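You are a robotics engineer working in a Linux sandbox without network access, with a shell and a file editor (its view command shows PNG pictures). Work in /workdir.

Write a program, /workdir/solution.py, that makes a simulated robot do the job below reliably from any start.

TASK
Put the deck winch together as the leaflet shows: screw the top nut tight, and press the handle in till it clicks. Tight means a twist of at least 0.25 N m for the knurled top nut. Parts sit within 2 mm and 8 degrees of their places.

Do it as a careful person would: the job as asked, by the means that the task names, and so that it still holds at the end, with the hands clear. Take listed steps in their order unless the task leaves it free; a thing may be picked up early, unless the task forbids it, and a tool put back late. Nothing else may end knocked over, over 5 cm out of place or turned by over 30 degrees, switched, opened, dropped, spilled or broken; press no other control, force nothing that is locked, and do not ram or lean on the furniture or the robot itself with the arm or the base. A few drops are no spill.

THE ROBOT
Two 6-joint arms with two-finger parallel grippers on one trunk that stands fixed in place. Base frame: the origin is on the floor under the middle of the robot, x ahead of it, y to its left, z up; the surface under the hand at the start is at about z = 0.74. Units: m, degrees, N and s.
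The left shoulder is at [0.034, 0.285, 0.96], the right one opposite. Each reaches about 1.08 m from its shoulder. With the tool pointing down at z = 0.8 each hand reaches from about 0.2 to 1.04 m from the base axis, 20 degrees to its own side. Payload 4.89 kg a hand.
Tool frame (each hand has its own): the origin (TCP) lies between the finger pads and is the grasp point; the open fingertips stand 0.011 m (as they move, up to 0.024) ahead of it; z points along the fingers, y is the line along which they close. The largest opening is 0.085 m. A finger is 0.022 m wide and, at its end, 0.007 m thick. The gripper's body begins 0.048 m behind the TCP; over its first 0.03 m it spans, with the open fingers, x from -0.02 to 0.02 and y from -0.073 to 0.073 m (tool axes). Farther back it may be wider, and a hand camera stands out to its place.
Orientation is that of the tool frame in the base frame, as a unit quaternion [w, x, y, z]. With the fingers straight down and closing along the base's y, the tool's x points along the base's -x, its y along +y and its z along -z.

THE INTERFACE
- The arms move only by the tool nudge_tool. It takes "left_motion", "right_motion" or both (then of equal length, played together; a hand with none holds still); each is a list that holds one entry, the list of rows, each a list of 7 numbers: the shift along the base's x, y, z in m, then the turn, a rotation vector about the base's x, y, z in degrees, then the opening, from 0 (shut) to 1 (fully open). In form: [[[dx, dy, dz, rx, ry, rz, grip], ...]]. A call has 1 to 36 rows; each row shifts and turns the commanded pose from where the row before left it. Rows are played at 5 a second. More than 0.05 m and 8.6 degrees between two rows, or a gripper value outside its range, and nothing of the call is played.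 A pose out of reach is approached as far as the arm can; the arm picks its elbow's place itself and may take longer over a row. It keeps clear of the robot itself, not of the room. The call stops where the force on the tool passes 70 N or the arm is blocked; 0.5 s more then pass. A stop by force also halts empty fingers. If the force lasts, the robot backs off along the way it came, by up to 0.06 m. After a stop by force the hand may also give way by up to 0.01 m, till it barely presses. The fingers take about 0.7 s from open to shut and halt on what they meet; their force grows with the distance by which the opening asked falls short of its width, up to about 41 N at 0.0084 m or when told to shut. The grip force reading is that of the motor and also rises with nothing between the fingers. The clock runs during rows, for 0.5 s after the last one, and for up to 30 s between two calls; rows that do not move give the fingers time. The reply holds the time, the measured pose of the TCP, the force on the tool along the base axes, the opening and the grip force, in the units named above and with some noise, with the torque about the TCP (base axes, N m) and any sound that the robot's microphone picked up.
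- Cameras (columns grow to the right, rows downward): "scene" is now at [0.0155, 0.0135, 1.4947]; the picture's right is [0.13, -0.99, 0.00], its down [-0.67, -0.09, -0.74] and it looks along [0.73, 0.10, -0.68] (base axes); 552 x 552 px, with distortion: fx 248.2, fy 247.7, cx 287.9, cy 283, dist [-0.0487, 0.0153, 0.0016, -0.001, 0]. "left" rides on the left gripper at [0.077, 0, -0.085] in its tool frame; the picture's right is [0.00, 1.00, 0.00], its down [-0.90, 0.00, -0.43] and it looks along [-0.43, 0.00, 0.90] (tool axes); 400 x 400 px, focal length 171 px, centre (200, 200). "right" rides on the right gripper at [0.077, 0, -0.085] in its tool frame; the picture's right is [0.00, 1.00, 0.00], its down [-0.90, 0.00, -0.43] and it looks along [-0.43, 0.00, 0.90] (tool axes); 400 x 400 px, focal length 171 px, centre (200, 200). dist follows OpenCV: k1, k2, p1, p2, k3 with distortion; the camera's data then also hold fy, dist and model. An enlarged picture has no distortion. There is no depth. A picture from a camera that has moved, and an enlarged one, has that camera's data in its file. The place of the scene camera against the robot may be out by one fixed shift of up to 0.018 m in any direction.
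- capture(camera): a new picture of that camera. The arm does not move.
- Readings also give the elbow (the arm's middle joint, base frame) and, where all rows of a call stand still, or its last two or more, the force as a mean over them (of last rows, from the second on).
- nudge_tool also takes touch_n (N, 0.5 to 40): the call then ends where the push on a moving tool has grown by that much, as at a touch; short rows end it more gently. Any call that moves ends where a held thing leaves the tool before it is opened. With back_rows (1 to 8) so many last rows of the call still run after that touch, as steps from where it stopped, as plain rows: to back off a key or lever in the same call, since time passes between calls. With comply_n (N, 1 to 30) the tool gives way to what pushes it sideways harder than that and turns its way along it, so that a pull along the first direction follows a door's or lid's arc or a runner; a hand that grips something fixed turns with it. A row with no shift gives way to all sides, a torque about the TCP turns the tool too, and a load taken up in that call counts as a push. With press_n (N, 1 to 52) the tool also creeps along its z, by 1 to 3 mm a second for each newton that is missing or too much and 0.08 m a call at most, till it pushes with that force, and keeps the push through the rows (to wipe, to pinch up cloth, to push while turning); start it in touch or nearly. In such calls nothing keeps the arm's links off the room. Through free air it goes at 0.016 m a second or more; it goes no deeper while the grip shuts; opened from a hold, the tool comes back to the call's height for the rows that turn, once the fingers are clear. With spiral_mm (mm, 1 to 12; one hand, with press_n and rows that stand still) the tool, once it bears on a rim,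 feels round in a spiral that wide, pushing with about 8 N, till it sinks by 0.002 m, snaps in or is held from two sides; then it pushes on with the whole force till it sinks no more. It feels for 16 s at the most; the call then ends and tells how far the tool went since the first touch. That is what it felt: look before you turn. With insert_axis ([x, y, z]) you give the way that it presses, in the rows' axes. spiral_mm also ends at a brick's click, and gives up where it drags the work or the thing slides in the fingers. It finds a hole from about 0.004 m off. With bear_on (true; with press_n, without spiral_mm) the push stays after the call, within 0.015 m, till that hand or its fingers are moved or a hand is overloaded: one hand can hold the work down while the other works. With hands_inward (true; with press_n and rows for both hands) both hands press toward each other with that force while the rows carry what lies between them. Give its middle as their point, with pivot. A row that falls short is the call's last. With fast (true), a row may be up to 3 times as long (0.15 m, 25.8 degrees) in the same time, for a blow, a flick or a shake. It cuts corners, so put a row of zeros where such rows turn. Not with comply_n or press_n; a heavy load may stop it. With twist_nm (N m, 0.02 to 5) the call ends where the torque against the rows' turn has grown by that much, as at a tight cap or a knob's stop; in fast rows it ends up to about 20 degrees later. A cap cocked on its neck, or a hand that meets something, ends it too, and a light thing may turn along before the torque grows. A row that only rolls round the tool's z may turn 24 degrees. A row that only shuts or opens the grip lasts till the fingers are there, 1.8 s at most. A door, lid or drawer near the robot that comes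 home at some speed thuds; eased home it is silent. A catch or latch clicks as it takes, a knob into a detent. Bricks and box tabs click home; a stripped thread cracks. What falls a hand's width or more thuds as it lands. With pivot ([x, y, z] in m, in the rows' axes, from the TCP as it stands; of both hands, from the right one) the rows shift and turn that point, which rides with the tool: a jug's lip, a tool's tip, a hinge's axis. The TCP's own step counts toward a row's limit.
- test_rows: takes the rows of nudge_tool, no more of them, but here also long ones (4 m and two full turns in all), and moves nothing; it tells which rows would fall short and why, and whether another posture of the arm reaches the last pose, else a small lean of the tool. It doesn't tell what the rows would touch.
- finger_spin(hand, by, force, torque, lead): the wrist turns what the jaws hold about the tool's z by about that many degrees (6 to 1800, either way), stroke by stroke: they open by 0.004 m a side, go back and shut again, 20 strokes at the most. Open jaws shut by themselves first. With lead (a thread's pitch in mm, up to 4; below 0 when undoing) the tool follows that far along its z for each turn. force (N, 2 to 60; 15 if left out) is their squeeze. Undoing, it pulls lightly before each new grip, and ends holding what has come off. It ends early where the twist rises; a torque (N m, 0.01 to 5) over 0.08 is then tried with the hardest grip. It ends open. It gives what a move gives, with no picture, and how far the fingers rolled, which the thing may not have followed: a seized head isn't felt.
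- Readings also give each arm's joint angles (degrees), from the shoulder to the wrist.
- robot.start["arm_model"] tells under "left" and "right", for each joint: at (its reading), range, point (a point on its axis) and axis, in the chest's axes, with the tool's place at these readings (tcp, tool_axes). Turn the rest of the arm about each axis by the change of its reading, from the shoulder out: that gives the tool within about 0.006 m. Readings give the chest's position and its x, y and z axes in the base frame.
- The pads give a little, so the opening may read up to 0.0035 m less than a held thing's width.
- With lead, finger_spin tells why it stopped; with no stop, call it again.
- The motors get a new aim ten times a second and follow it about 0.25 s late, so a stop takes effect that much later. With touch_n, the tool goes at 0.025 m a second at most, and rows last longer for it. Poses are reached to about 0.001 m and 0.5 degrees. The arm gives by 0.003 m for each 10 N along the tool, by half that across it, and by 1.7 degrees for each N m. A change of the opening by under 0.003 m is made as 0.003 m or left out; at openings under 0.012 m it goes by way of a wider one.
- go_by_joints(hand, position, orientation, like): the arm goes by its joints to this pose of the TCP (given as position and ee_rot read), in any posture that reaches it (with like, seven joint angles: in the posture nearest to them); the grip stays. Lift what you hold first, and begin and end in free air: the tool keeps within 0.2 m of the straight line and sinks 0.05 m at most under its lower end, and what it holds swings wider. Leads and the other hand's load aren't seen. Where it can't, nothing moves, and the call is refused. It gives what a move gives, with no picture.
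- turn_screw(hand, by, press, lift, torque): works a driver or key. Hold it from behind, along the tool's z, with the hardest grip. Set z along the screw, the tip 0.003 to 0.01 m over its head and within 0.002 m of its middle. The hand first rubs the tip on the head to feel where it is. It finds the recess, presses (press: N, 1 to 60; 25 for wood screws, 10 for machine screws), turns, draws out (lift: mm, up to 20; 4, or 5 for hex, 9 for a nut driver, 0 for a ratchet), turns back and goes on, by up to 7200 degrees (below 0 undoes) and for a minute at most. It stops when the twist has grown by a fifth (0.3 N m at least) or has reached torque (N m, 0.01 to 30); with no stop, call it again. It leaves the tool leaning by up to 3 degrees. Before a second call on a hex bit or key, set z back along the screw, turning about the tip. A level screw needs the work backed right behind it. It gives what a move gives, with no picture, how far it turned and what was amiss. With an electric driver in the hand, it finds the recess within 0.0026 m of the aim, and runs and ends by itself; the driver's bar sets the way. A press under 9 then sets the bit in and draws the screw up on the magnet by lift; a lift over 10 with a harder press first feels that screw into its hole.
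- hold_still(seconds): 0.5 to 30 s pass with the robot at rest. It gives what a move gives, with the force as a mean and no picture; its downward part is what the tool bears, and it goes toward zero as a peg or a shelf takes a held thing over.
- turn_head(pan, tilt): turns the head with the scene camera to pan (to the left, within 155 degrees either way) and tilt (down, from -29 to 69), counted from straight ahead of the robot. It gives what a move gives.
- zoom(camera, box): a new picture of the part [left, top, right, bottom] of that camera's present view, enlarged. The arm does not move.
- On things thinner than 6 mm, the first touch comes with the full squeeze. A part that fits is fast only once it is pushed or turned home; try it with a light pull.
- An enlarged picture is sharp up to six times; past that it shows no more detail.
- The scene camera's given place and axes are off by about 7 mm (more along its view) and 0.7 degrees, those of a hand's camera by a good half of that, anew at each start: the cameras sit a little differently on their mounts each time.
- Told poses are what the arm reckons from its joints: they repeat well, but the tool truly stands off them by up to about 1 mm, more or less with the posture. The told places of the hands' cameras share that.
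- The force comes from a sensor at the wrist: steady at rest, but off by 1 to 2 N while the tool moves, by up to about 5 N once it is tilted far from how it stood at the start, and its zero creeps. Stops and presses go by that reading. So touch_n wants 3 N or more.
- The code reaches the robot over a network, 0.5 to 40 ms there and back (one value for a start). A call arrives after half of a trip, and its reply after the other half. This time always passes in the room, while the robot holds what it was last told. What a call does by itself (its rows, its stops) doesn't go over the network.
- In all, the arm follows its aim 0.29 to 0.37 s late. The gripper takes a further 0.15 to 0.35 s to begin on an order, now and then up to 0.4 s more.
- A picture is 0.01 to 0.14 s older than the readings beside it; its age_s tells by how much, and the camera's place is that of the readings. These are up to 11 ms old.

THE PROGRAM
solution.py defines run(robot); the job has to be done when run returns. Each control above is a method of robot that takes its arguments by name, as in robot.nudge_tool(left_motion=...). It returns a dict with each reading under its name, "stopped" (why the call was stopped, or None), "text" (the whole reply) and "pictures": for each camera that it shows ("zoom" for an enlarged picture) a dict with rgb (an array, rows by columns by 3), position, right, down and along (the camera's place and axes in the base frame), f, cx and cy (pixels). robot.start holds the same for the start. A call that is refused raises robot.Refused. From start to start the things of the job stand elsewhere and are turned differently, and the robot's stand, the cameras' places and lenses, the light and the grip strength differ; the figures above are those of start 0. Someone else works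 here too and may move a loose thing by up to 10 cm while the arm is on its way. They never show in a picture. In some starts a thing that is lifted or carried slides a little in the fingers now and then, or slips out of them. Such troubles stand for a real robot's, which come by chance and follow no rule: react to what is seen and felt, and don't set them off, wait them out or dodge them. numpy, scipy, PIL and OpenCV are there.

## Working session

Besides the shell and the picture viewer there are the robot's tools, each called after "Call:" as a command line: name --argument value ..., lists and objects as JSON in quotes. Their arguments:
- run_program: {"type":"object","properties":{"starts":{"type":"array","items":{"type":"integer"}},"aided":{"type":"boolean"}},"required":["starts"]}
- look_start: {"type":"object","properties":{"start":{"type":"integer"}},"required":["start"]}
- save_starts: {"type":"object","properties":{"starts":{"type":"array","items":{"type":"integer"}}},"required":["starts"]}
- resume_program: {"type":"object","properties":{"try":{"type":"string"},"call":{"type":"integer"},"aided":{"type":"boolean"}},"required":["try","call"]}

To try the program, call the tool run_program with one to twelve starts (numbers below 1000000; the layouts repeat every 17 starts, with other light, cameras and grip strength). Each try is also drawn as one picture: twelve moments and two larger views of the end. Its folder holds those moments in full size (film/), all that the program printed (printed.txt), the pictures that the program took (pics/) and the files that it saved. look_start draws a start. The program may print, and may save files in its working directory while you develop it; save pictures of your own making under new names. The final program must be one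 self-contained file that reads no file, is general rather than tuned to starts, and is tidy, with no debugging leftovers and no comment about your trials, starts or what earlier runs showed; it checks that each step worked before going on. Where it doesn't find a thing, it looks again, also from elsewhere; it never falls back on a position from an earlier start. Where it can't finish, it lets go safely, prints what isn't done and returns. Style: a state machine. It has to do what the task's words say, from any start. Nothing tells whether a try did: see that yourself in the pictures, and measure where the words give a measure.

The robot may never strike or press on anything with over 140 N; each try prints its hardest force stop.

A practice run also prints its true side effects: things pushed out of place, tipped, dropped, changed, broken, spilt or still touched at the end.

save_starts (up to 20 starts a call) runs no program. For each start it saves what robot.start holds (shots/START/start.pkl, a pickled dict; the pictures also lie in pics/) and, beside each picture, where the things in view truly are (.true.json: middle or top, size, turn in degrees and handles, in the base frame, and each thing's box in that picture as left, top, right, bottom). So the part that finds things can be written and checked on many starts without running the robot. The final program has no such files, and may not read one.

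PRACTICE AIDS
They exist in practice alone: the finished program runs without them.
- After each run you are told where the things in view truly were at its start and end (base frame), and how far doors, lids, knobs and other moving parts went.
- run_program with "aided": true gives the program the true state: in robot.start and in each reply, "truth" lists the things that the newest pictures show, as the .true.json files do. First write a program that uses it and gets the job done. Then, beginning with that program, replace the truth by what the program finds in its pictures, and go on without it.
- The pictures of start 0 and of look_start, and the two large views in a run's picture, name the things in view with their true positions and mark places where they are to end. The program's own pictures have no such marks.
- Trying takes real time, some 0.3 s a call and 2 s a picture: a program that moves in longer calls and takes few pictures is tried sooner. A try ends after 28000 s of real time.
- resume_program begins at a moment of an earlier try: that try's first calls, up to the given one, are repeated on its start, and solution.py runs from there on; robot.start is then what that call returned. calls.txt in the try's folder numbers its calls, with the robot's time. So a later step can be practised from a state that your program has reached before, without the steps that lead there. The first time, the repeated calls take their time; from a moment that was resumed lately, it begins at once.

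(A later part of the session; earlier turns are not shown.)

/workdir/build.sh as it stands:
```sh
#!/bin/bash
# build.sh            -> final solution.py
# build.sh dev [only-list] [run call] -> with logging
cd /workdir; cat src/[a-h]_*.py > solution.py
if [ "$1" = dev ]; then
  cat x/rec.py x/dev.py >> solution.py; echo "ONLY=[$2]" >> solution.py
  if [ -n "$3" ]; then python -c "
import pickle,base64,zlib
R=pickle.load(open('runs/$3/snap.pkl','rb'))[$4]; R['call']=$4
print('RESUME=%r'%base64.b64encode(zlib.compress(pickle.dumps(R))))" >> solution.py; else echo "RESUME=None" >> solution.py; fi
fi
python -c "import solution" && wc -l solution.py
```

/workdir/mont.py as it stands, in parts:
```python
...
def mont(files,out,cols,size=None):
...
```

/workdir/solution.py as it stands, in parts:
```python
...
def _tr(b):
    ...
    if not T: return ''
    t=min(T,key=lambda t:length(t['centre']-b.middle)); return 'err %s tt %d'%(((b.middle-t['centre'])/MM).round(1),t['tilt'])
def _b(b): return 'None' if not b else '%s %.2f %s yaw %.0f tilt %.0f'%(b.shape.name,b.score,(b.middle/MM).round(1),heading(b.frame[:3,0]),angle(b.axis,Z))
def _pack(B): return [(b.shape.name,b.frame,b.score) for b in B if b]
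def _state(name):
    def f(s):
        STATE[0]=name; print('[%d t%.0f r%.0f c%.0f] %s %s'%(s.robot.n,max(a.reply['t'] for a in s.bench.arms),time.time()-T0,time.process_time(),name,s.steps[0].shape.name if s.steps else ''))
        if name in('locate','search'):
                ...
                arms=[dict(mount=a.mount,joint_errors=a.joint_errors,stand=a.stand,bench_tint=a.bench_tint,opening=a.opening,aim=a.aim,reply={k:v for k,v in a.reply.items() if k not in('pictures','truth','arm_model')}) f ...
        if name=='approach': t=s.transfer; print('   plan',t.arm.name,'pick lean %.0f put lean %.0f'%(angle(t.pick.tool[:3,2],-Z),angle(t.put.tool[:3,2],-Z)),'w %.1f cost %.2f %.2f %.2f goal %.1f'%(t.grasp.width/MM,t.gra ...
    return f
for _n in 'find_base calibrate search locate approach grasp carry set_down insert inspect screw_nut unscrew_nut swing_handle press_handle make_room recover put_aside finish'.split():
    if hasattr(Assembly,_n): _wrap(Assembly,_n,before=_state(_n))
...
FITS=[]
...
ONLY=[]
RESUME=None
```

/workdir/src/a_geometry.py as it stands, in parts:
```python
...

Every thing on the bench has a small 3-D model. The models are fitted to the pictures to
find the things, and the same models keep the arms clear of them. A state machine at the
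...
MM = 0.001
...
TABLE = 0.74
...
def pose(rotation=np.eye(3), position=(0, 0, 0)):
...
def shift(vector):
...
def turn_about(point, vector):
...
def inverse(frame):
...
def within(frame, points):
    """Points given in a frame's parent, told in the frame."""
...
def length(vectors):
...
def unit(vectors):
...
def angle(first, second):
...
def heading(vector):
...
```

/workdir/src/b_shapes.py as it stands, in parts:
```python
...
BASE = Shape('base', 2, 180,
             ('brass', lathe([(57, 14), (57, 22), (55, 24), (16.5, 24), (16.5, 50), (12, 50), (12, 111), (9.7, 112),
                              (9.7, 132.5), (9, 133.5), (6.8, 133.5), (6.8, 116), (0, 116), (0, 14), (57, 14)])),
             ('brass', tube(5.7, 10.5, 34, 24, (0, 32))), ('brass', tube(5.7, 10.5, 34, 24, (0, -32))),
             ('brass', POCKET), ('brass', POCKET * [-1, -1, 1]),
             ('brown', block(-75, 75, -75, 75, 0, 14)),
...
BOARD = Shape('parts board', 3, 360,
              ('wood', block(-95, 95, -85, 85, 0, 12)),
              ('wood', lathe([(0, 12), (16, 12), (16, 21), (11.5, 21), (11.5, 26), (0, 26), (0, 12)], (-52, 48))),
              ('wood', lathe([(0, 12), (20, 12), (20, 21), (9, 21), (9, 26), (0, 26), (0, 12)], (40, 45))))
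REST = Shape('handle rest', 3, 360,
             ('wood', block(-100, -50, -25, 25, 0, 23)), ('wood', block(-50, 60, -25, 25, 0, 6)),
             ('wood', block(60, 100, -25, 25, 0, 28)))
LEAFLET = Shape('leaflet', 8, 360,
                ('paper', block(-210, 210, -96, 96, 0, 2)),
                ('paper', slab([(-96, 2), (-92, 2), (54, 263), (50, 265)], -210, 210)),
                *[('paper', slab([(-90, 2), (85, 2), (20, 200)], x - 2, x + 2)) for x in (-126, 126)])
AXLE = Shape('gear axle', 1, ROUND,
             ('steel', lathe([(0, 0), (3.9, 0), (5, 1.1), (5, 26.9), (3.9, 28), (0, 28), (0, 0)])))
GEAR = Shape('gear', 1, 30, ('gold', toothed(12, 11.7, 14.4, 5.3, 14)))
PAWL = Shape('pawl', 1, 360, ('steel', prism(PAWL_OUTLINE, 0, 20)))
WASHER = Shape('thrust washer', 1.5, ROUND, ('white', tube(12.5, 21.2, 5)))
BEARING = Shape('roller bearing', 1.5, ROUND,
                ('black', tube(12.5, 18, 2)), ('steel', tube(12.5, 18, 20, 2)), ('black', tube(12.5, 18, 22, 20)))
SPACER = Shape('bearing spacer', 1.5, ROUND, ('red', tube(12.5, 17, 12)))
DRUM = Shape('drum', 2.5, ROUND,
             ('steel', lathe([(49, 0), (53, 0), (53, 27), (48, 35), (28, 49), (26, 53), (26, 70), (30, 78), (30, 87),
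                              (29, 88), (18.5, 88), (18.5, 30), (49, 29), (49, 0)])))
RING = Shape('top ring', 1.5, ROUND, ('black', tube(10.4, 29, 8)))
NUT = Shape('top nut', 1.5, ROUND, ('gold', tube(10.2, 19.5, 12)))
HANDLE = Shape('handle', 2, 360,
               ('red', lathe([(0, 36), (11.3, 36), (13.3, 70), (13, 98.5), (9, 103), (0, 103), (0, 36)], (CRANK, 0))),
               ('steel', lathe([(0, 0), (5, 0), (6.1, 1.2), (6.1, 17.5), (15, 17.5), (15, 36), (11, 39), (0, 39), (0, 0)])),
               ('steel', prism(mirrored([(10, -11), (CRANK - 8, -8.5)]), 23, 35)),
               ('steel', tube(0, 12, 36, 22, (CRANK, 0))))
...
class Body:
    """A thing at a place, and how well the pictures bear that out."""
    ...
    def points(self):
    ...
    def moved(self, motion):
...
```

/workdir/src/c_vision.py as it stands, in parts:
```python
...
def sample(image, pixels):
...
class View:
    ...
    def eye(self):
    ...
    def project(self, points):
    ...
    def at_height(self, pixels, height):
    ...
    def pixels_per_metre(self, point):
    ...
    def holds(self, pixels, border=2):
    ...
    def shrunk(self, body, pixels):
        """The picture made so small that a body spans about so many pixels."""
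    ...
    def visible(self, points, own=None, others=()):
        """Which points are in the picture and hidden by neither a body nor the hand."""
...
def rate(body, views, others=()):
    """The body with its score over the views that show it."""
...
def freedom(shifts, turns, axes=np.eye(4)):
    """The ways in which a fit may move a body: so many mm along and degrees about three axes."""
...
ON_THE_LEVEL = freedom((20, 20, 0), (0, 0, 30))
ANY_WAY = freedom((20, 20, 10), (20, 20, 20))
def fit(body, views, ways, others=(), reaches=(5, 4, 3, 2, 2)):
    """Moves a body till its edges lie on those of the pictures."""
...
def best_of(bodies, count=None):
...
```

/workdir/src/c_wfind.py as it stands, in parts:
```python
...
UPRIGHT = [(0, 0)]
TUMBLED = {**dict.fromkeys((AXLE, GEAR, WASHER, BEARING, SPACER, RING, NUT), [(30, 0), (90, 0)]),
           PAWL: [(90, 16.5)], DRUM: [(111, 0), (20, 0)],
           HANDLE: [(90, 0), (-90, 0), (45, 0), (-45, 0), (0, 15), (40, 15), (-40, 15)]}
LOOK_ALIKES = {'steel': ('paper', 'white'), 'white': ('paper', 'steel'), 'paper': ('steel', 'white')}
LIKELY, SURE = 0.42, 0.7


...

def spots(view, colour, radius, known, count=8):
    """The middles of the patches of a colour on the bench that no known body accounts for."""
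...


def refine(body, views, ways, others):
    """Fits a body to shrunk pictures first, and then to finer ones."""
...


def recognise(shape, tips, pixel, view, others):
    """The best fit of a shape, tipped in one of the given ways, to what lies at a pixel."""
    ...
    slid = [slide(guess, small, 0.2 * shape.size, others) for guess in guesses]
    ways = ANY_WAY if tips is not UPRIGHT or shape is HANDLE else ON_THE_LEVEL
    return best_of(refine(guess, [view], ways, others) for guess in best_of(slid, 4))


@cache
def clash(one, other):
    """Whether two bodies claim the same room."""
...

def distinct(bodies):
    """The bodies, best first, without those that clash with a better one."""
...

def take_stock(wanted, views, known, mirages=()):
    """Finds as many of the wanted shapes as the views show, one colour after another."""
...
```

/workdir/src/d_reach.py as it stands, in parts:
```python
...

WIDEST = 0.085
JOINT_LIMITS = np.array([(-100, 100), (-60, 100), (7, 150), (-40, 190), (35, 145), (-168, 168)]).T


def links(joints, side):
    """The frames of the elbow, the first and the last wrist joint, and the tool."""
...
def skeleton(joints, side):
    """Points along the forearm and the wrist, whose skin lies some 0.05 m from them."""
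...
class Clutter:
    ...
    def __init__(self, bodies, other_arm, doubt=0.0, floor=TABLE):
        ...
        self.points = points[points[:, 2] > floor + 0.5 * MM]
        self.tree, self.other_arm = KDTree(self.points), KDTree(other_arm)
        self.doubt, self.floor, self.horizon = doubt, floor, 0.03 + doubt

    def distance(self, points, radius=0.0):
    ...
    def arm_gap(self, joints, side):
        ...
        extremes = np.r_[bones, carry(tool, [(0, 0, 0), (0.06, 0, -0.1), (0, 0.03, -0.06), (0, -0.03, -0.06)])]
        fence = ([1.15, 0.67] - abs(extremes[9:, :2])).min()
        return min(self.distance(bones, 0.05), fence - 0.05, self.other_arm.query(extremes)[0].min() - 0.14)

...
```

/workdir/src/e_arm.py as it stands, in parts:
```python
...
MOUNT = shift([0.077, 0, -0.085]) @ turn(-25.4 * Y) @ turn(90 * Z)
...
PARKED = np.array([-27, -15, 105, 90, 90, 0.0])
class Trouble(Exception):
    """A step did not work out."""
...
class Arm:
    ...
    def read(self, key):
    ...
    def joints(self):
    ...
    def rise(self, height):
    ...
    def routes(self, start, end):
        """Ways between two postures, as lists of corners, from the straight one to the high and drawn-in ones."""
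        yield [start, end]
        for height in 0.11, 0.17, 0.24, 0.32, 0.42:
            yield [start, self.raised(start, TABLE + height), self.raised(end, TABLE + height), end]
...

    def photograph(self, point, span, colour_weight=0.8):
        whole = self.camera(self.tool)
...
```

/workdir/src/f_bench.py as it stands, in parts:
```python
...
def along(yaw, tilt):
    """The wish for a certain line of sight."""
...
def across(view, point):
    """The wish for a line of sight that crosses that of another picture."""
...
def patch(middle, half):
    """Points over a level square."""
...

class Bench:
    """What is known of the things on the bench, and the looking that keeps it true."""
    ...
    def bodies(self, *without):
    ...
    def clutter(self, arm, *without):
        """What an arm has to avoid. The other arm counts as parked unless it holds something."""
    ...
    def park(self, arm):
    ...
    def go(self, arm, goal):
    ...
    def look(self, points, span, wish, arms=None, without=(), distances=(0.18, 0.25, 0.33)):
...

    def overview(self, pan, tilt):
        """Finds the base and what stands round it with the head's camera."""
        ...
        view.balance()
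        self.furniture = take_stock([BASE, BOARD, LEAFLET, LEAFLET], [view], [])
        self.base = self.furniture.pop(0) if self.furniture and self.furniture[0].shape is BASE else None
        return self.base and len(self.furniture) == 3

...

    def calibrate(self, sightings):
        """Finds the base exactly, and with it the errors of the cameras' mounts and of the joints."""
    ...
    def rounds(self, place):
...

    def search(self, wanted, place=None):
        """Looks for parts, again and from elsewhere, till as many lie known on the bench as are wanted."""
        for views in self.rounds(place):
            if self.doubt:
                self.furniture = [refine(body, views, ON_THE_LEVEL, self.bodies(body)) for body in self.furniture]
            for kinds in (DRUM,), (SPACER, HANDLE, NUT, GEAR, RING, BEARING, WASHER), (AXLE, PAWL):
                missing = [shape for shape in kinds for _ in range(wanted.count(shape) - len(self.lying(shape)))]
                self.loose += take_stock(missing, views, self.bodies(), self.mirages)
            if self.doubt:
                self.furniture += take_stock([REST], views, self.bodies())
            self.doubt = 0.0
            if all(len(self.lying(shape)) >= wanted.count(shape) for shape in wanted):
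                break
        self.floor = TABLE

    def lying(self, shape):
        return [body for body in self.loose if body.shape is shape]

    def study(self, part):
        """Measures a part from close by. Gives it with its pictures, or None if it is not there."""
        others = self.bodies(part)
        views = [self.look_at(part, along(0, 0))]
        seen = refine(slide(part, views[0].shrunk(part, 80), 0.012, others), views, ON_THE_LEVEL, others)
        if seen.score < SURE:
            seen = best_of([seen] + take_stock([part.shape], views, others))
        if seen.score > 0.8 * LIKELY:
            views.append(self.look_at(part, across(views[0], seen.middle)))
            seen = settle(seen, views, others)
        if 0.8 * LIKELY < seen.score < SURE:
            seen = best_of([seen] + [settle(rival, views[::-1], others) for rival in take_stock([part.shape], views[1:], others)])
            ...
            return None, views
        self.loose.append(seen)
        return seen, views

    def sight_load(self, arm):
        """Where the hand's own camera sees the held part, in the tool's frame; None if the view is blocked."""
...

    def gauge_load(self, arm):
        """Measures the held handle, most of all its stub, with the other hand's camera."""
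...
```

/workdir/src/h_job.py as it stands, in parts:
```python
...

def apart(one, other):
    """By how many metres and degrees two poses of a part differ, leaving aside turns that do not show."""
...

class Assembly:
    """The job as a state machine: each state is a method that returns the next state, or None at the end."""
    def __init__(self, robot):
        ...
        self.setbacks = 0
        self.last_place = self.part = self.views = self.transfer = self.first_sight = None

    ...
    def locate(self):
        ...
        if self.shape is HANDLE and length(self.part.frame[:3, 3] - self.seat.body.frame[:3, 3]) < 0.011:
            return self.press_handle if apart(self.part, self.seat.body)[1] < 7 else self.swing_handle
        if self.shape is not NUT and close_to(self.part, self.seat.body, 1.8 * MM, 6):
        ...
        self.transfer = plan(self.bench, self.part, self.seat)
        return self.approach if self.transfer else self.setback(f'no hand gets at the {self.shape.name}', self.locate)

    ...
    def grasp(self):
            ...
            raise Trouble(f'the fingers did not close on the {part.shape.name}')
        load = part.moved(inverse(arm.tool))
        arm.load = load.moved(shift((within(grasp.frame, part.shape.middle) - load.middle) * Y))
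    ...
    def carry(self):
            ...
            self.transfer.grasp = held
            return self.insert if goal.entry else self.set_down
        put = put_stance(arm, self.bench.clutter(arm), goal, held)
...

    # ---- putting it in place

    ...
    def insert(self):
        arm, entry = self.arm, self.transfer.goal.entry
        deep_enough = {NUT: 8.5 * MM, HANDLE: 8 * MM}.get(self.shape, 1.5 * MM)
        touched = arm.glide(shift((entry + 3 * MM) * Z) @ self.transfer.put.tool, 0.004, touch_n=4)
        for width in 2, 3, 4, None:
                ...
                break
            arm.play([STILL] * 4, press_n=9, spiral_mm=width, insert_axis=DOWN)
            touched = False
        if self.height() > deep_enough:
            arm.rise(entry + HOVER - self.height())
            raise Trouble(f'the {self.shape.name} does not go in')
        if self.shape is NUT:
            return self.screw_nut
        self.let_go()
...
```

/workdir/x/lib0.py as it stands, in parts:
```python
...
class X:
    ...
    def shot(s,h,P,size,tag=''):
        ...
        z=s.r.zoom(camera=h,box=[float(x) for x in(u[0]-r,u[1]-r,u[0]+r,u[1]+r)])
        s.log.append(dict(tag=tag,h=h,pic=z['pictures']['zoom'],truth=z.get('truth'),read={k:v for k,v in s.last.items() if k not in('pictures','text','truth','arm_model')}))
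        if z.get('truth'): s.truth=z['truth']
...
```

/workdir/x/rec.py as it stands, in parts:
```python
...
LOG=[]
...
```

View /workdir/v/a.png

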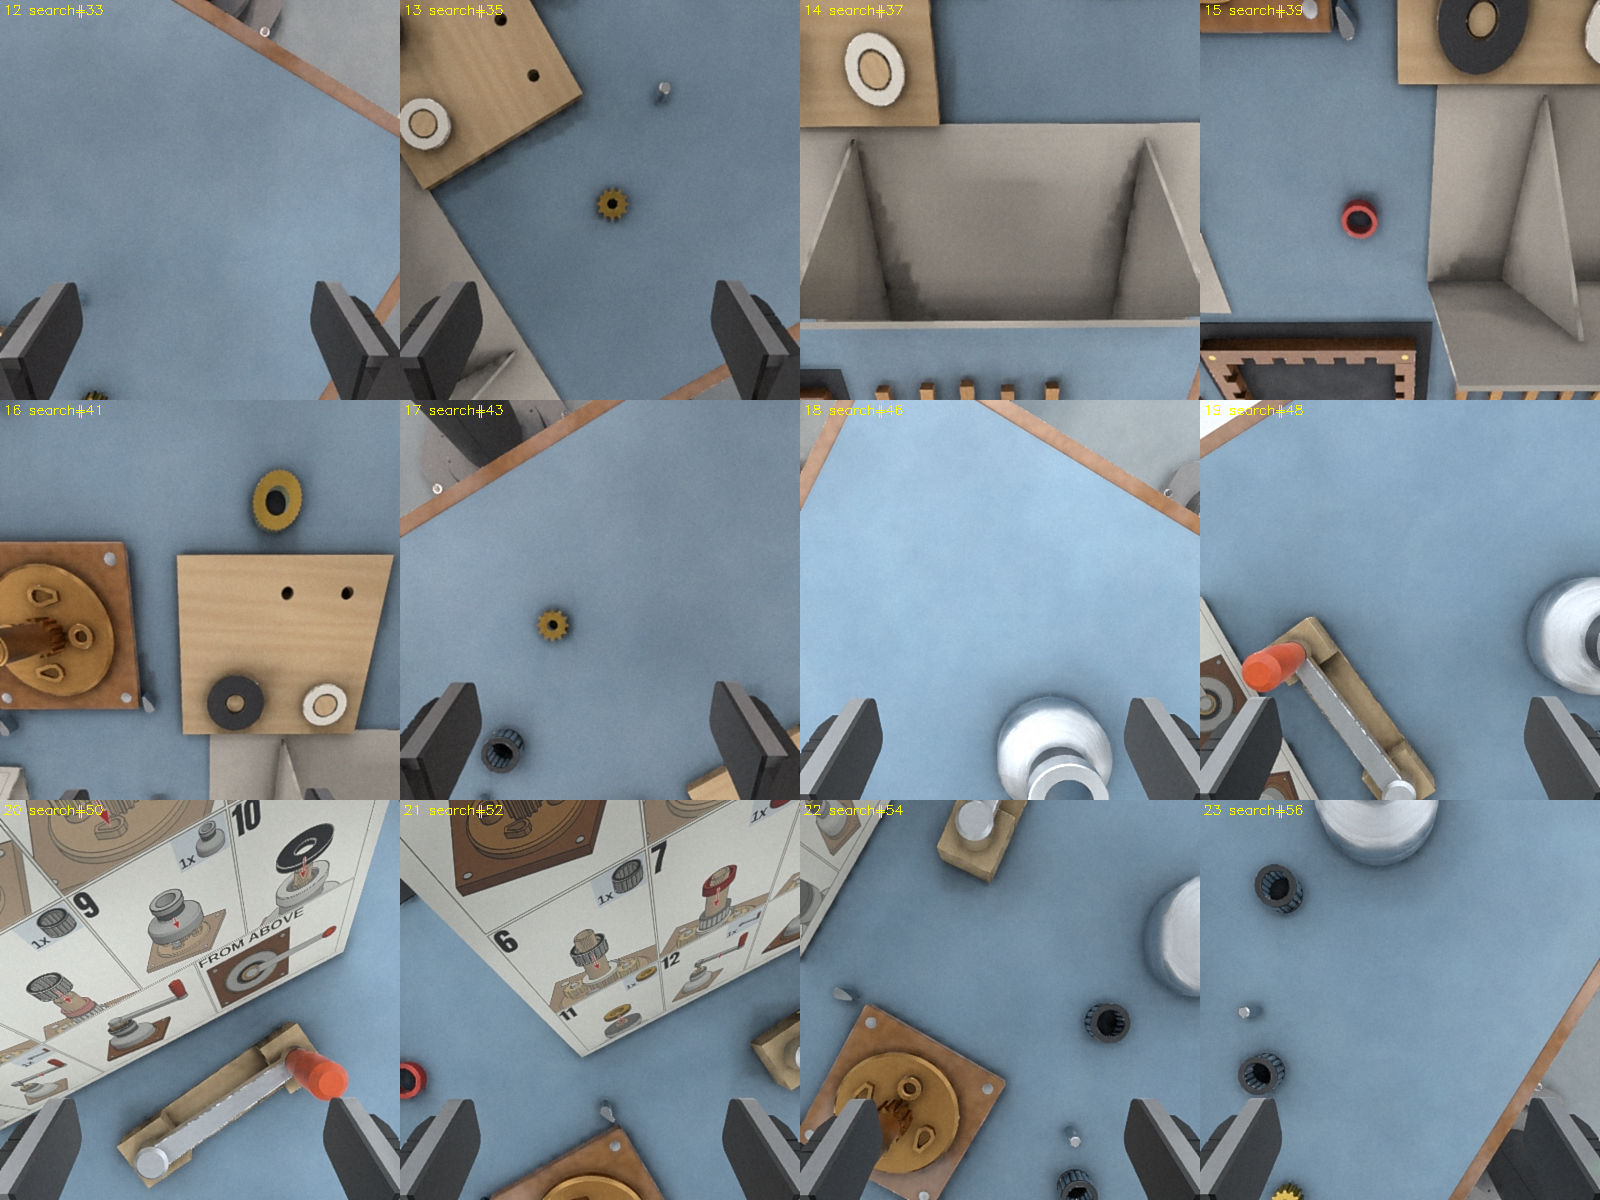

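```bash
cd /workdir && cat > x/o1.py <<'E'
__name__='x'
exec(open('/workdir/x/lv.py').read())
ims=[]
for s in (1,2,6):
    L=pickle.load(open(f'runs/011_start{s}/log.pkl','rb'))
    base=[f for n,f,_ in L[20]['known'] if n=='base'][0]
    xs=np.arange(.6,-.6,-.002); ys=np.arange(.9,-.9,-.002)
    P=np.stack(np.meshgrid(xs,ys,indexing='ij'),-1); P=np.dstack([P,0*P[...,0]])+base[:3,3]
    M=np.zeros(P.shape,np.uint8); best=np.full(P.shape[:2],9.)
    for l in L[12:]:
        if not l['tag'].startswith('search'): continue
        v,_=lview(l); px,d=v.project(P); q=length(P[...,:2]-v.eye[:2]); ok=v.holds(px)&(q<best)
        M[ok]=sample(v.rgb,px)[ok]; best[ok]=q[ok]
    M=M[:,:,::-1].copy()
    for k in range(0,900,50): cv2.line(M,(k,0),(k,600),(0,255,0) if k!=450 else (0,0,255),1)
    for k in range(0,600,50): cv2.line(M,(0,k),(900,k),(0,255,0) if k!=300 else (0,0,255),1)
    ims.append(M); print(v.width)
mont(ims,'v/a.png',2)
from tr import truth
import json
for s in range(17):
    T=truth(s); b=[t for t in T if t['name']=='leaflet']
    b=max(b,key=lambda t:t['centre'][1])['centre']; b=np.array(b)-[.201,.36,0]
    P=np.array([t['centre'] for t in T if t['name'] not in('leaflet','anchor down button')])-b
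    print(s,b[:2],P.min(0)[:2],P.max(0)[:2],len(P))
E
python x/o1.py
```

```text
400
400
400Traceback (most recent call last):
  File "/workdir/x/o1.py", line 23, in <module>
    b=max(b,key=lambda t:t['centre'][1])['centre']; b=np.array(b)-[.201,.36,0]
      ~~~^^^^^^^^^^^^^^^^^^^^^^^^^^^^^^^
ValueError: max() iterable argument is empty
```

View /workdir/v/a.png

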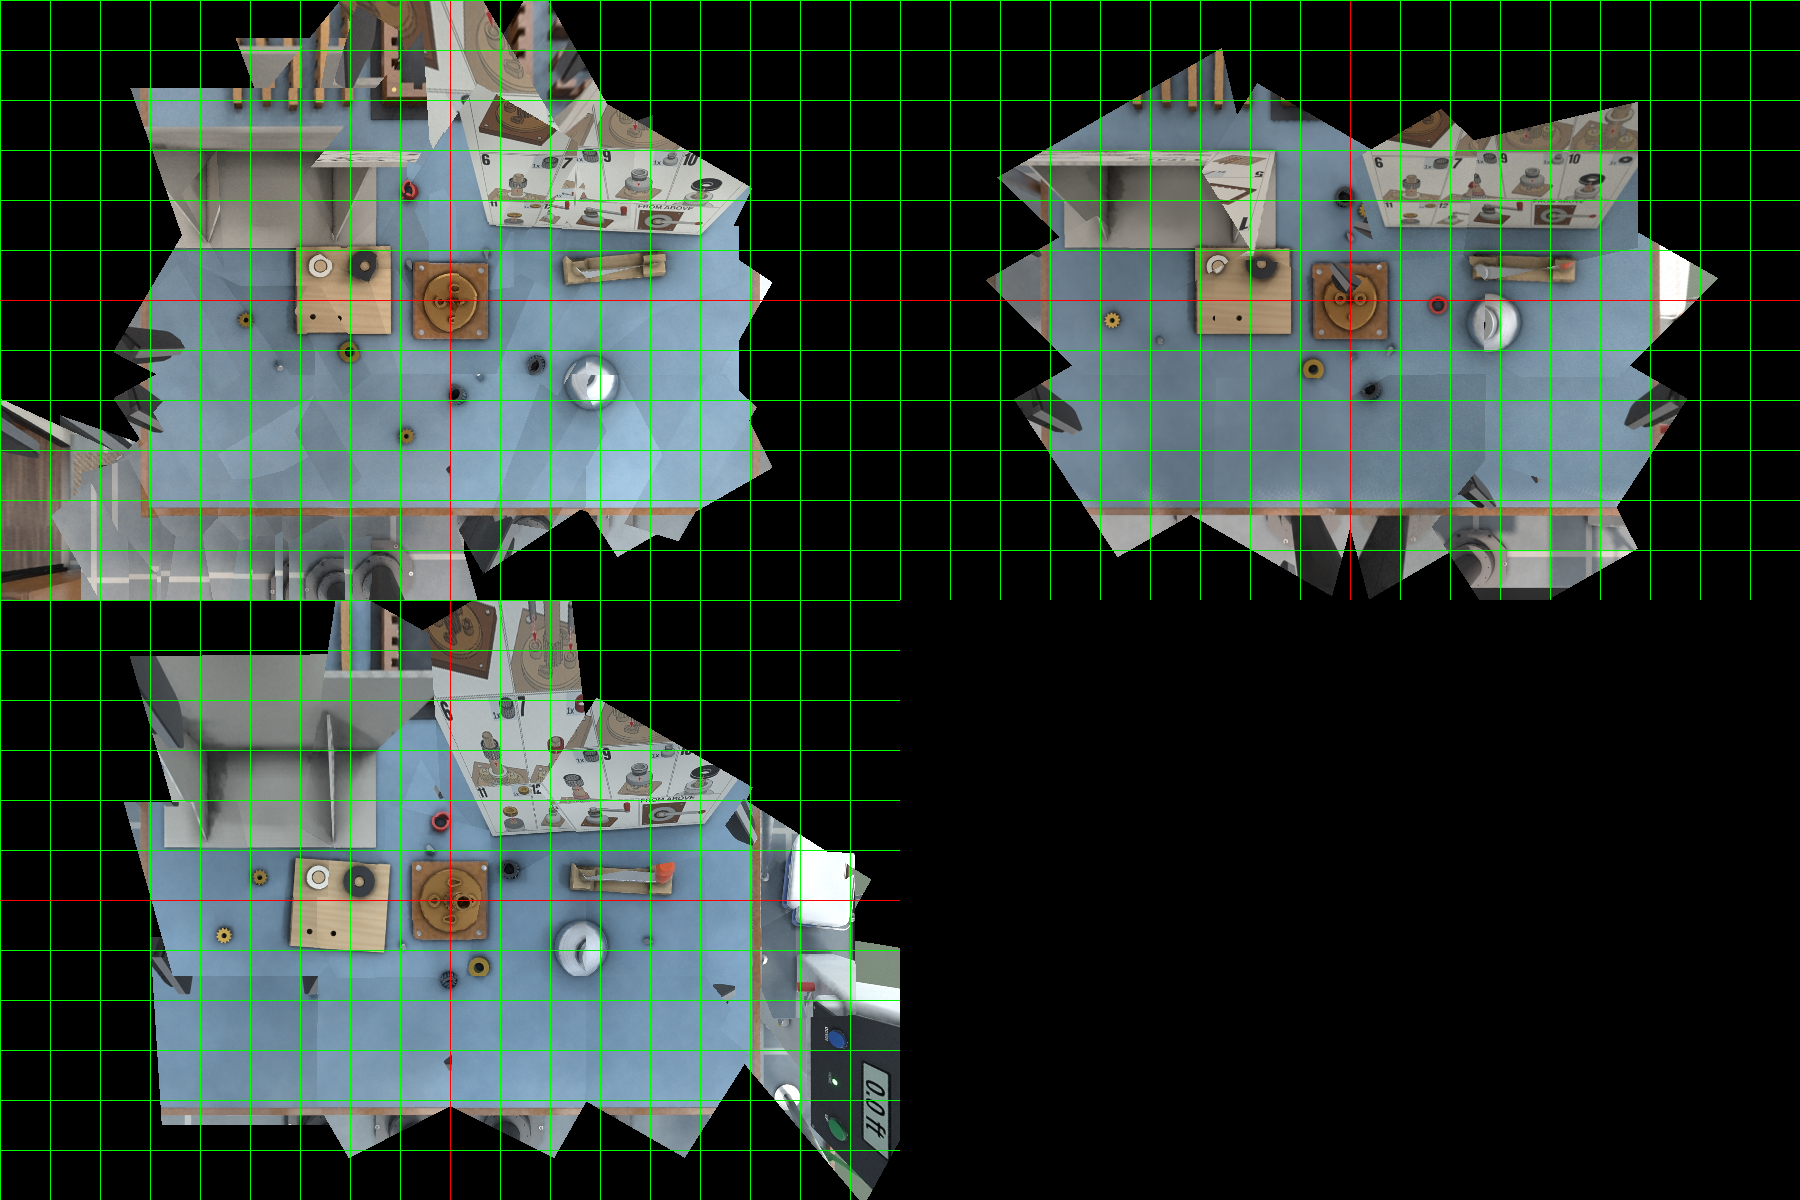

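```bash
cd /workdir
python - <<'E'
import re
def sub(f,a,b,cnt=1):
    s=open(f).read(); assert a in s,(f,a); open(f,'w').write(s.replace(a,b,cnt))
def between(f,a,b,new):
    s=open(f).read(); i=s.index(a); j=s.index(b,i) if b else len(s); open(f,'w').write(s[:i]+new+s[j:])
open('x/ed.py','w').write('''def sub(f,a,b,cnt=1):
    s=open(f).read(); assert a in s,(f,a); open(f,'w').write(s.replace(a,b,cnt))
def between(f,a,b,new):
    s=open(f).read(); i=s.index(a); j=s.index(b,i) if b else len(s); open(f,'w').write(s[:i]+new+s[j:])
A,B,C,W,D,E,F,G,H=['src/'+n+'.py' for n in 'a_geometry b_shapes c_vision c_wfind d_reach e_arm f_bench g_plan h_job'.split()]
''')
exec(open('x/ed.py').read())
sub(W,"LIKELY, SURE = 0.42, 0.7\n","LIKELY, SURE = 0.45, 0.7\nMAT = np.array([(-0.405, -0.595), (0.35, 0.595)])\n")
between(W,"def spots(","def refine(",'''def inside_mat(places, base):
    """How far places lie inside the mat to which the winch base is bolted."""
    offsets = places[..., :2] - base.frame[:2, 3]
    return np.minimum(offsets - MAT[0], MAT[1] - offsets).min(-1)


def spots(view, shapes, known):
    """The middles of the patches of some shapes' colour on the mat that no known body accounts for."""
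    colour, radius = shapes[0].cue, min(min(shape.size / 7, 0.01 if shape is HANDLE else 0.05) for shape in shapes)
    places = view.at_height((np.indices((80, 80)).T.reshape(-1, 2) + 0.5) * view.width / 80, TABLE + radius)
    free = view.visible(places, others=[body for body in known if body.shape is LEAFLET])
    free &= (abs(places[:, :2] - [0.72, 0]) < [0.45, 0.72]).all(1)
    covered = np.zeros(view.rgb.shape[:2], np.uint8)
    for body in known:
        if body.shape is BASE:
            free &= inside_mat(places, body) > radius
        alike = np.isin(body.shape.colours, (colour, *LOOK_ALIKES.get(colour, ()))) | (body.shape.size < 0.1)
        pixels = view.project(body.points[alike])[0]
        if len(pixels := pixels[view.holds(pixels, 0)].astype(int)):
            dots = np.zeros_like(covered)
            dots[pixels[:, 1], pixels[:, 0]] = 1
            girth = 2 * int(min(body.shape.spacing * view.pixels_per_metre(body.middle), 20)) + 5
            covered |= cv2.dilate(dots, np.ones((girth, girth), np.uint8))
    free = cv2.resize(np.float32(free).reshape(80, 80), covered.shape) * (1 - covered)
    blur = max(1.5, 0.7 * radius * view.pixels_per_metre(np.median(places, 0)))
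    density = cv2.GaussianBlur(view.colour(colour) * free, (0, 0), min(blur, 40))
    for _ in range(6):
        _, peak, _, pixel = cv2.minMaxLoc(density)
        if peak < 0.17:
            return
        yield np.array(pixel, float)
        cv2.circle(density, pixel, int(3.5 * blur), 0, -1)


def covers(bodies, view, pixel):
    return any(length(view.project(body.points)[0] - pixel).min() < 6 for body in bodies)


''')
between(W,"    ways = ANY_WAY if tips","@cache",'''    ways = ANY_WAY if tips is not UPRIGHT or shape is HANDLE else ON_THE_LEVEL
    best = best_of(refine(guess, [view], ways, others) for guess in best_of(slid, 4))
    return best if tips is UPRIGHT or shape is HANDLE else Body(shape, best.frame, 0.87 * best.score)


''')
between(W,"def take_stock(",None,'''def take_stock(wanted, views, known):
    """Finds as many of the wanted shapes, which share a colour, as the views show."""
    shapes, found = list(dict.fromkeys(wanted)), []
    trials = [(shape, UPRIGHT) for shape in shapes] + [(shape, TUMBLED[shape]) for shape in shapes if shape in TUMBLED]
    seeds = [(view, pixel) for view in views for pixel in spots(view, shapes, known)]
    for (shape, tips), (view, pixel) in itertools.product(trials, seeds):
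        sure = [body for body in found if body.score > SURE and (tips is not UPRIGHT or body.shape is shape)]
        if sum(body.shape is shape for body in sure) < wanted.count(shape) and not covers(sure, view, pixel):
            found = distinct(found + [recognise(shape, tips, pixel, view, known)], wanted)
    return found

''')
between(W,"def distinct(","def take_stock",'''def distinct(bodies, wanted):
    """The likeliest of the bodies, no more than are wanted and none that clashes with a better one."""
    kept = []
    for body in sorted(bodies, key=lambda body: -body.score):
        if (body.score > LIKELY and not any(clash(body, other) for other in kept)
                and sum(other.shape is body.shape for other in kept) < wanted.count(body.shape)):
            kept.append(body)
    return kept


''')
sub(F,'''        self.furniture = take_stock([BASE, BOARD, LEAFLET, LEAFLET], [view], [])
        self.base = self.furniture.pop(0) if self.furniture and self.furniture[0].shape is BASE else None
''','''        self.base, self.furniture = next(iter(take_stock([BASE], [view], [])), None), []
        for shapes in [BOARD], [LEAFLET, LEAFLET]:
            self.furniture += take_stock(shapes, [view], self.bodies())
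''')
between(F,"    def search(self","    def lying(",'''    def search(self, wanted, place=None):
        """Looks for parts, again and from elsewhere, till as many lie known on the bench as are wanted."""
        for views in self.rounds(place):
            if self.doubt:
                self.furniture = [refine(body, views, ON_THE_LEVEL, self.bodies(body)) for body in self.furniture]
                self.doubt = 0.0
            for kind in KINDS:
                self.identify([shape for shape in wanted if shape in kind], views)
                if HANDLE in kind and not any(body.shape is REST for body in self.furniture):
                    self.furniture += take_stock([REST], views, self.bodies())
            if len(self.loose) >= len(wanted):
                break
        self.floor = TABLE

    def identify(self, wanted, views):
        """Takes a closer look at each patch in the views that may be one of the wanted parts."""
        for view in views:
            for pixel in spots(view, wanted, self.bodies()) if wanted else ():
                known = [body for body in self.loose if body.shape in wanted]
                if sum(body.score > SURE for body in known) < len(wanted) and not covers(known, view, pixel):
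                    size = max(shape.size for shape in wanted)
                    place = view.at_height(pixel, TABLE + 0.01 + size / 6)
                    closer = self.look(patch(place, size / 4), 0.04 + 1.8 * size, along(0, 0),
                                       distances=np.array([0.2, 0.27, 0.34]) + size / 2)
                    found = [body for body in take_stock(wanted, [closer], self.bodies())
                             if not any(other.shape is body.shape and clash(body, other) for other in self.mirages)]
                    self.loose = [body for body in self.loose if body not in known] + distinct(known + found, wanted)

''')
sub(F,"class Bench:",'''KINDS = (DRUM,), (HANDLE,), (SPACER,), (NUT, GEAR), (RING, BEARING), (WASHER,), (AXLE, PAWL)


class Bench:''')
sub(F,"        self.loose.append(seen)\n        return seen, views","        self.loose.insert(0, seen)\n        return seen, views")
between(F,"    def sight_load(",None,'''    def load_unmoved(self, arm):
        """Whether the hand's own camera shows the held part where it was taken."""
        held, tool, others = arm.held, arm.tool, self.bodies()
        view = arm.photograph(held.middle, held.shape.size + 0.025, colour_weight=0.2)
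        sight = unit(held.middle - view.eye)
        axes = pose(np.array([np.cross(tool[:3, 1], sight), tool[:3, 1], sight]).T)
        small = view.shrunk(held, 70)
        slips = [rate(held.moved(shift(offset * MM * axes[:3, 0])), [small], others) for offset in range(-8, 9)]
        seen = best_of(refine(guess, [view], freedom((10, 2, 0), (2, 5, 2), axes), others) for guess in (held, best_of(slips)))
        return seen.score > LIKELY and close_to(seen, held, 1.2 * MM, 4)

    def gauge_load(self, arm):
        """Measures with both hands' cameras how the held part sits in the fingers."""
        held, tool, others, size = arm.held, arm.tool, self.bodies(), arm.load.shape.size
        views = [arm.photograph(held.middle, size + 0.04, colour_weight=0.2)]
        views.append(self.look(held.points, size + 0.04, across(views[0], held.middle), [arm.partner],
                               distances=np.array([0.2, 0.27, 0.34]) + size / 2))
        small, pads = [view.shrunk(held, 40) for view in views], carry(tool, 0.015 * Z)
        slips = [rate(held.moved(shift(tool[:3, :3] @ [x, 0, z] * MM) @ turn_about(pads, tilt * tool[:3, 1])), small, others)
                 for x, z, tilt in itertools.product(range(-8, 9, 2), range(-4, 11, 2), range(-30, 31, 10))]
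        held = best_of(refine(guess, views, ANY_WAY, others) for guess in [held] + best_of(slips, 4))
        if held.shape is HANDLE:
            hub = held.points[length(held.points - held.frame[:3, 3]) < 0.035]
            views += [self.look(hub, 0.11, along(yaw * arm.partner.side, 62), [arm.partner]) for yaw in (-90, 10)]
            held = fit(refine(held, views, ANY_WAY, others), views, ANY_WAY, others)
        self.park(arm.partner)
        return held.moved(inverse(tool))

''')
# apart / close_to move to the shapes
s=open(H).read(); i=s.index("def apart("); j=s.index("class Assembly"); blk=s[i:j]; open(H,'w').write(s[:i]+s[j:])
open(B,'a').write("\n\n"+blk.rstrip()+"\n\n")
sub(H,"self.last_place = self.part = self.views = self.transfer = self.first_sight = None","self.last_place = self.part = self.views = self.transfer = None\n        self.gauged = False")
between(H,"        load = part.moved(inverse(arm.tool))","    # ---- putting it in place",'''        load = Body(part.shape, inverse(arm.tool) @ self.transfer.pick.tool @ inverse(grasp.frame))
        arm.load = load.moved(shift((within(grasp.frame, part.shape.middle) - load.middle) * Y))
        self.bench.loose.remove(part)
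        self.transfer.put.tool = self.transfer.put.tool @ inverse(arm.load.frame @ grasp.frame)
        self.gauged = False
        arm.rise(2 * HOVER)
        return self.carry

    def carry(self):
        """Brings the part over its goal, and there checks how it sits in the fingers."""
        arm, goal = self.arm, self.transfer.goal
        self.bench.go(arm, shift((goal.entry + HOVER) * Z) @ self.transfer.put.tool)
        if not self.gauged and (arm.load.shape is HANDLE and goal.entry or not self.bench.load_unmoved(arm)):
            return self.gauge
        return self.insert if goal.entry else self.set_down

    def gauge(self):
        """Measures a part that may have slid in the fingers, and suits the hand's pose to it."""
        arm, self.gauged = self.arm, True
        load = self.bench.gauge_load(arm)
        if load.score < 0.8 * LIKELY:
            raise Trouble(f'the {load.shape.name} does not show well in the hand')
        arm.load = load
        put = put_stance(arm, self.bench.clutter(arm), self.transfer.goal, Grasp(inverse(load.frame), self.transfer.grasp.width))
        if not put:
            raise Trouble(f'the {load.shape.name} has slid too far in the fingers')
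        self.transfer.put = put
        return self.carry

''')
sub(H,'''        deep_enough = {NUT: 8.5 * MM, HANDLE: 8 * MM}.get(self.shape, 1.5 * MM)
''','''        deep_enough = 8.5 * MM if self.shape in (NUT, HANDLE) else 4 * MM
''')
sub(H,'''            arm.rise(entry + HOVER - self.height())
            raise Trouble(f'the {self.shape.name} does not go in')
''','''            arm.rise(entry + HOVER - self.height())
            return self.setback(f'the {self.shape.name} does not go in', self.put_aside if self.gauged else self.gauge)
''')
# clearance
sub(D,'''        fence = ([1.15, 0.67] - abs(extremes[9:, :2])).min()
        return min(self.distance(bones, 0.05), fence - 0.05, self.other_arm.query(extremes)[0].min() - 0.14)''','''        fence = np.maximum(inside_mat(extremes, self.base), extremes[:, 2] - TABLE - 0.25).min() if self.base else 1
        return min(self.distance(bones, 0.05), fence + 0.01, self.other_arm.query(extremes)[0].min() - 0.14)''')
sub(D,"        self.tree, self.other_arm = KDTree(self.points), KDTree(other_arm)\n","        self.tree, self.other_arm = KDTree(self.points), KDTree(np.r_[other_arm, TRUNK])\n        self.base = next((body for body in bodies if body.shape is BASE), None)\n")
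sub(D,"WIDEST = 0.085\n","WIDEST = 0.085\nTRUNK = np.linspace([0.08, 0, 0.8], [0.08, 0, 1.5], 8)\n")
sub(E,'''        yield [start, end]
        for height in 0.11, 0.17, 0.24, 0.32, 0.42:''','''        for height in 0.16, 0.22, 0.3, 0.42, 0:''')
sub(E,'''as lists of corners, from the straight one to the high and drawn-in ones."""''','''as lists of corners: over the loose things, higher still, and drawn in."""''')
E
cat > x/dev.py <<'E'

def _wrap(cls,name,after=None,before=None):
    f=getattr(cls,name,None)
    if not f: return
    def g(self,*a,**k):
        if before: before(self,*a,**k)
        r=f(self,*a,**k)
        if after: after(self,r,*a,**k)
        return r
    g.__name__=name; setattr(cls,name,g)
import builtins,traceback
def print(*a):
    with open('log.txt','a') as f: builtins.print(*a,file=f)
T0=time.time(); JOB=[None]; STATE=['']; SNAP={}; FITS=[]; SEEN={}
def _tr(b):
    T=[t for t in (JOB[0].robot.truth or []) if NAMES.get(t['name']) is b.shape]
    if not T: return ''
    t=min(T,key=lambda t:length(t['centre']-b.middle)); return 'err %s tt %d'%(((b.middle-t['centre'])/MM).round(1),t['tilt'])
def _b(b): return 'None' if not b else '%s %.2f %s yaw %.0f tilt %.0f'%(b.shape.name,b.score,(b.middle/MM).round(1),heading(b.frame[:3,0]),angle(b.axis,Z))
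def _pack(B): return [(b.shape.name,b.frame,b.score) for b in B if b]
def _state(name):
    def f(s):
        STATE[0]=name; print('[%d t%.0f r%.0f c%.0f] %s %s'%(s.robot.n,max(a.reply['t'] for a in s.bench.arms),time.time()-T0,time.process_time(),name,s.steps[0].shape.name if s.steps else ''))
        if name in('locate','search'):
            b=s.bench; SNAP[s.robot.n]=dict(state=name,n=len(s.steps),base=b.base.frame,lists=[_pack(x) for x in(b.furniture,b.loose,b.fitted,b.mirages)],last=s.last_place,df=(b.doubt,b.floor),
                arms=[dict(mount=a.mount,joint_errors=a.joint_errors,stand=a.stand,bench_tint=a.bench_tint,opening=a.opening,aim=a.aim,reply={k:v for k,v in a.reply.items() if k not in('pictures','truth','arm_model')}) for a in b.arms])
        if name=='approach': t=s.transfer; print('   plan',t.arm.name,'pick lean %.0f put lean %.0f'%(angle(t.pick.tool[:3,2],-Z),angle(t.put.tool[:3,2],-Z)),'w %.1f cost %.2f %.2f %.2f goal %.1f'%(t.grasp.width/MM,t.grasp.cost,t.pick.cost,t.put.cost,t.goal.cost),_b(t.goal.body) if t.goal.cost else '')
    return f
for _n in 'find_base calibrate search locate approach grasp carry gauge set_down insert inspect screw_nut unscrew_nut swing_handle press_handle make_room recover put_aside finish'.split():
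    _wrap(Assembly,_n,before=_state(_n))
def _photo(s,v,*a,**k):
    LOG.append(dict(tag='%s#%d'%(STATE[0],s.robot.n),rgb=cv2.imencode('.png',v.rgb)[1].ravel(),f=v.focal,c=v.centre,frame=v.frame,told=v.told,arm=s.name,w=s.width,screens=v.screens,tint=v.bench_tint,cw=v.colour_weight,bodies=[],known=_pack(JOB[0].bench.bodies()),truth=s.robot.truth,held=_pack([s.held] if s.load else []))); v.log=LOG[-1]
_wrap(Arm,'photograph',_photo)
def _study(s,r,p):
    print('   study',_b(r[0]),_tr(r[0] or p))
    for v in r[1]: v.log['bodies']=_pack([r[0] or p])
_wrap(Bench,'study',_study)
def _lu(s,r,arm):
    b=best_of(FITS[-2:]); print('   load',r,'%.2f %s'%(b.score,diff(b.moved(inverse(arm.tool)),arm.load)),'nominal',_tr(arm.held)); LOG[-1]['bodies']=_pack([b])
_wrap(Bench,'load_unmoved',_lu)
def _gl(s,r,arm):
    print('   gauged %.2f %s'%(r.score,diff(r,arm.load)),_tr(r.moved(arm.tool)))
    for l in LOG[-4:]:
        if l['tag'].startswith('gauge'): l['bodies']=_pack([r.moved(arm.tool)])
_wrap(Bench,'gauge_load',_gl)
def _se(s,r,*a):
    for b in s.furniture+s.loose:
        if not hasattr(b,'said'): b.said=1; print('   known',_b(b),getattr(b,'tr',''))
_wrap(Bench,'search',_se)
_wrap(Bench,'overview',lambda s,r,*a:print('   overview',[_b(b) for b in s.bodies()]))
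_wrap(Bench,'calibrate',lambda s,r,S:print('   cal',r,len(S),(s.base.frame[:3,3]/MM).round(1),'%.2f'%heading(s.base.frame[:3,0]),*[np.r_[(a.mount-MOUNT)[:3,3]/MM,a.stand[2,3]/MM] for a in s.arms]))
def _order(s,r,c,**k):
    if STATE[0] in('grasp','insert','screw_nut','unscrew_nut','press_handle','set_down','swing_handle','make_room') and len(k)>1 or r['stopped'] or 'heard' in r['text']:
        t=JOB[0].transfer; st=t and (t.pick if STATE[0]=='grasp' else t.put)
        rep(s,' '.join('%s=%s'%(a[:6],b) for a,b in k.items() if 'motion' not in a and a not in('insert_axis','hand')),st.tool if st else None)
_wrap(Arm,'order',_order)
_wrap(Arm,'follow',lambda s,r,T,**k:r and 'short' in r and rep(s,'SHORT %s'%s.joints.round(),T[-1]))
_refine=refine
def refine(*a):
    r=_refine(*a); FITS.append(r); del FITS[:-3]; return r
_take=take_stock
def take_stock(w,V,k):
    r=_take(w,V,k)
    for b in r: b.tr=_tr(b)
    if len(V)==1 and hasattr(V[0],'log') and STATE[0]=='search':
        V[0].log['bodies']=_pack(r); V[0].log['tag']+=' '+w[0].name; V[0].log['wanted']=[x.name for x in w]
    return r
def _sits(s,r):
    b=best_of(FITS if s.shape is GEAR else FITS[-1:]); LOG[-1]['bodies']=_pack([b]); print('   sits',r,'%.2f'%b.score,diff(b,s.seat.body),_tr(s.seat.body))
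_wrap(Assembly,'sits',_sits)
def run(robot):
    robot=Spy(robot)
    if RESUME:
        import base64,zlib
        R=pickle.loads(zlib.decompress(base64.b64decode(RESUME))); robot.n=R['call']
        robot.start={**R['arms'][0]['reply'],'pictures':{h:dict(rgb=np.zeros((400,400,3),np.uint8),f=171.4,cx=200,cy=200) for h in('left','right')}}
    job=JOB[0]=Assembly(robot)
    if RESUME:
        b=job.bench; SH={s.name:s for s in NAMES.values()}
        b.base=Body(BASE,R['base']); b.furniture,b.loose,b.fitted,b.mirages=[[Body(SH[n],f,s) for n,f,s in x] for x in R['lists']]; b.doubt,b.floor=R['df']
        for a,d in zip(b.arms,R['arms']): a.__dict__.update(d)
        job.steps=STEPS[-R['n']:]; job.last_place=R['last']; job.find_base=getattr(job,R['state'])
    if ONLY:
        f=job.locate
        def first():
            job.steps=[STEPS[i] for i in ONLY if i>=0]; job.locate=f; return f if job.steps else None
        job.locate=first
    try: job.run()
    except Exception: print(traceback.format_exc()); builtins.print(traceback.format_exc()[-600:])
    finally: save(); pickle.dump(SNAP,open('snap.pkl','wb')); builtins.print('left',len(job.steps))
E
./build.sh dev && python - <<'E'
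exec(open('/workdir/x/dv.py').read())
print(skeleton(PARKED,1)[9:], links(PARKED,1)[-1][:3,3])
E
```

```text
1783 solution.py
[[0.302 0.566 1.371]
 [0.32  0.532 1.371]
 [0.337 0.497 1.371]
 [0.355 0.463 1.371]
 [0.372 0.429 1.371]
 [0.363 0.424 1.371]
 [0.396 0.441 1.371]
 [0.429 0.457 1.371]
 [0.461 0.474 1.371]
 [0.461 0.474 1.394]
 [0.461 0.474 1.356]
 [0.461 0.474 1.319]] [0.461 0.474 1.129]
```

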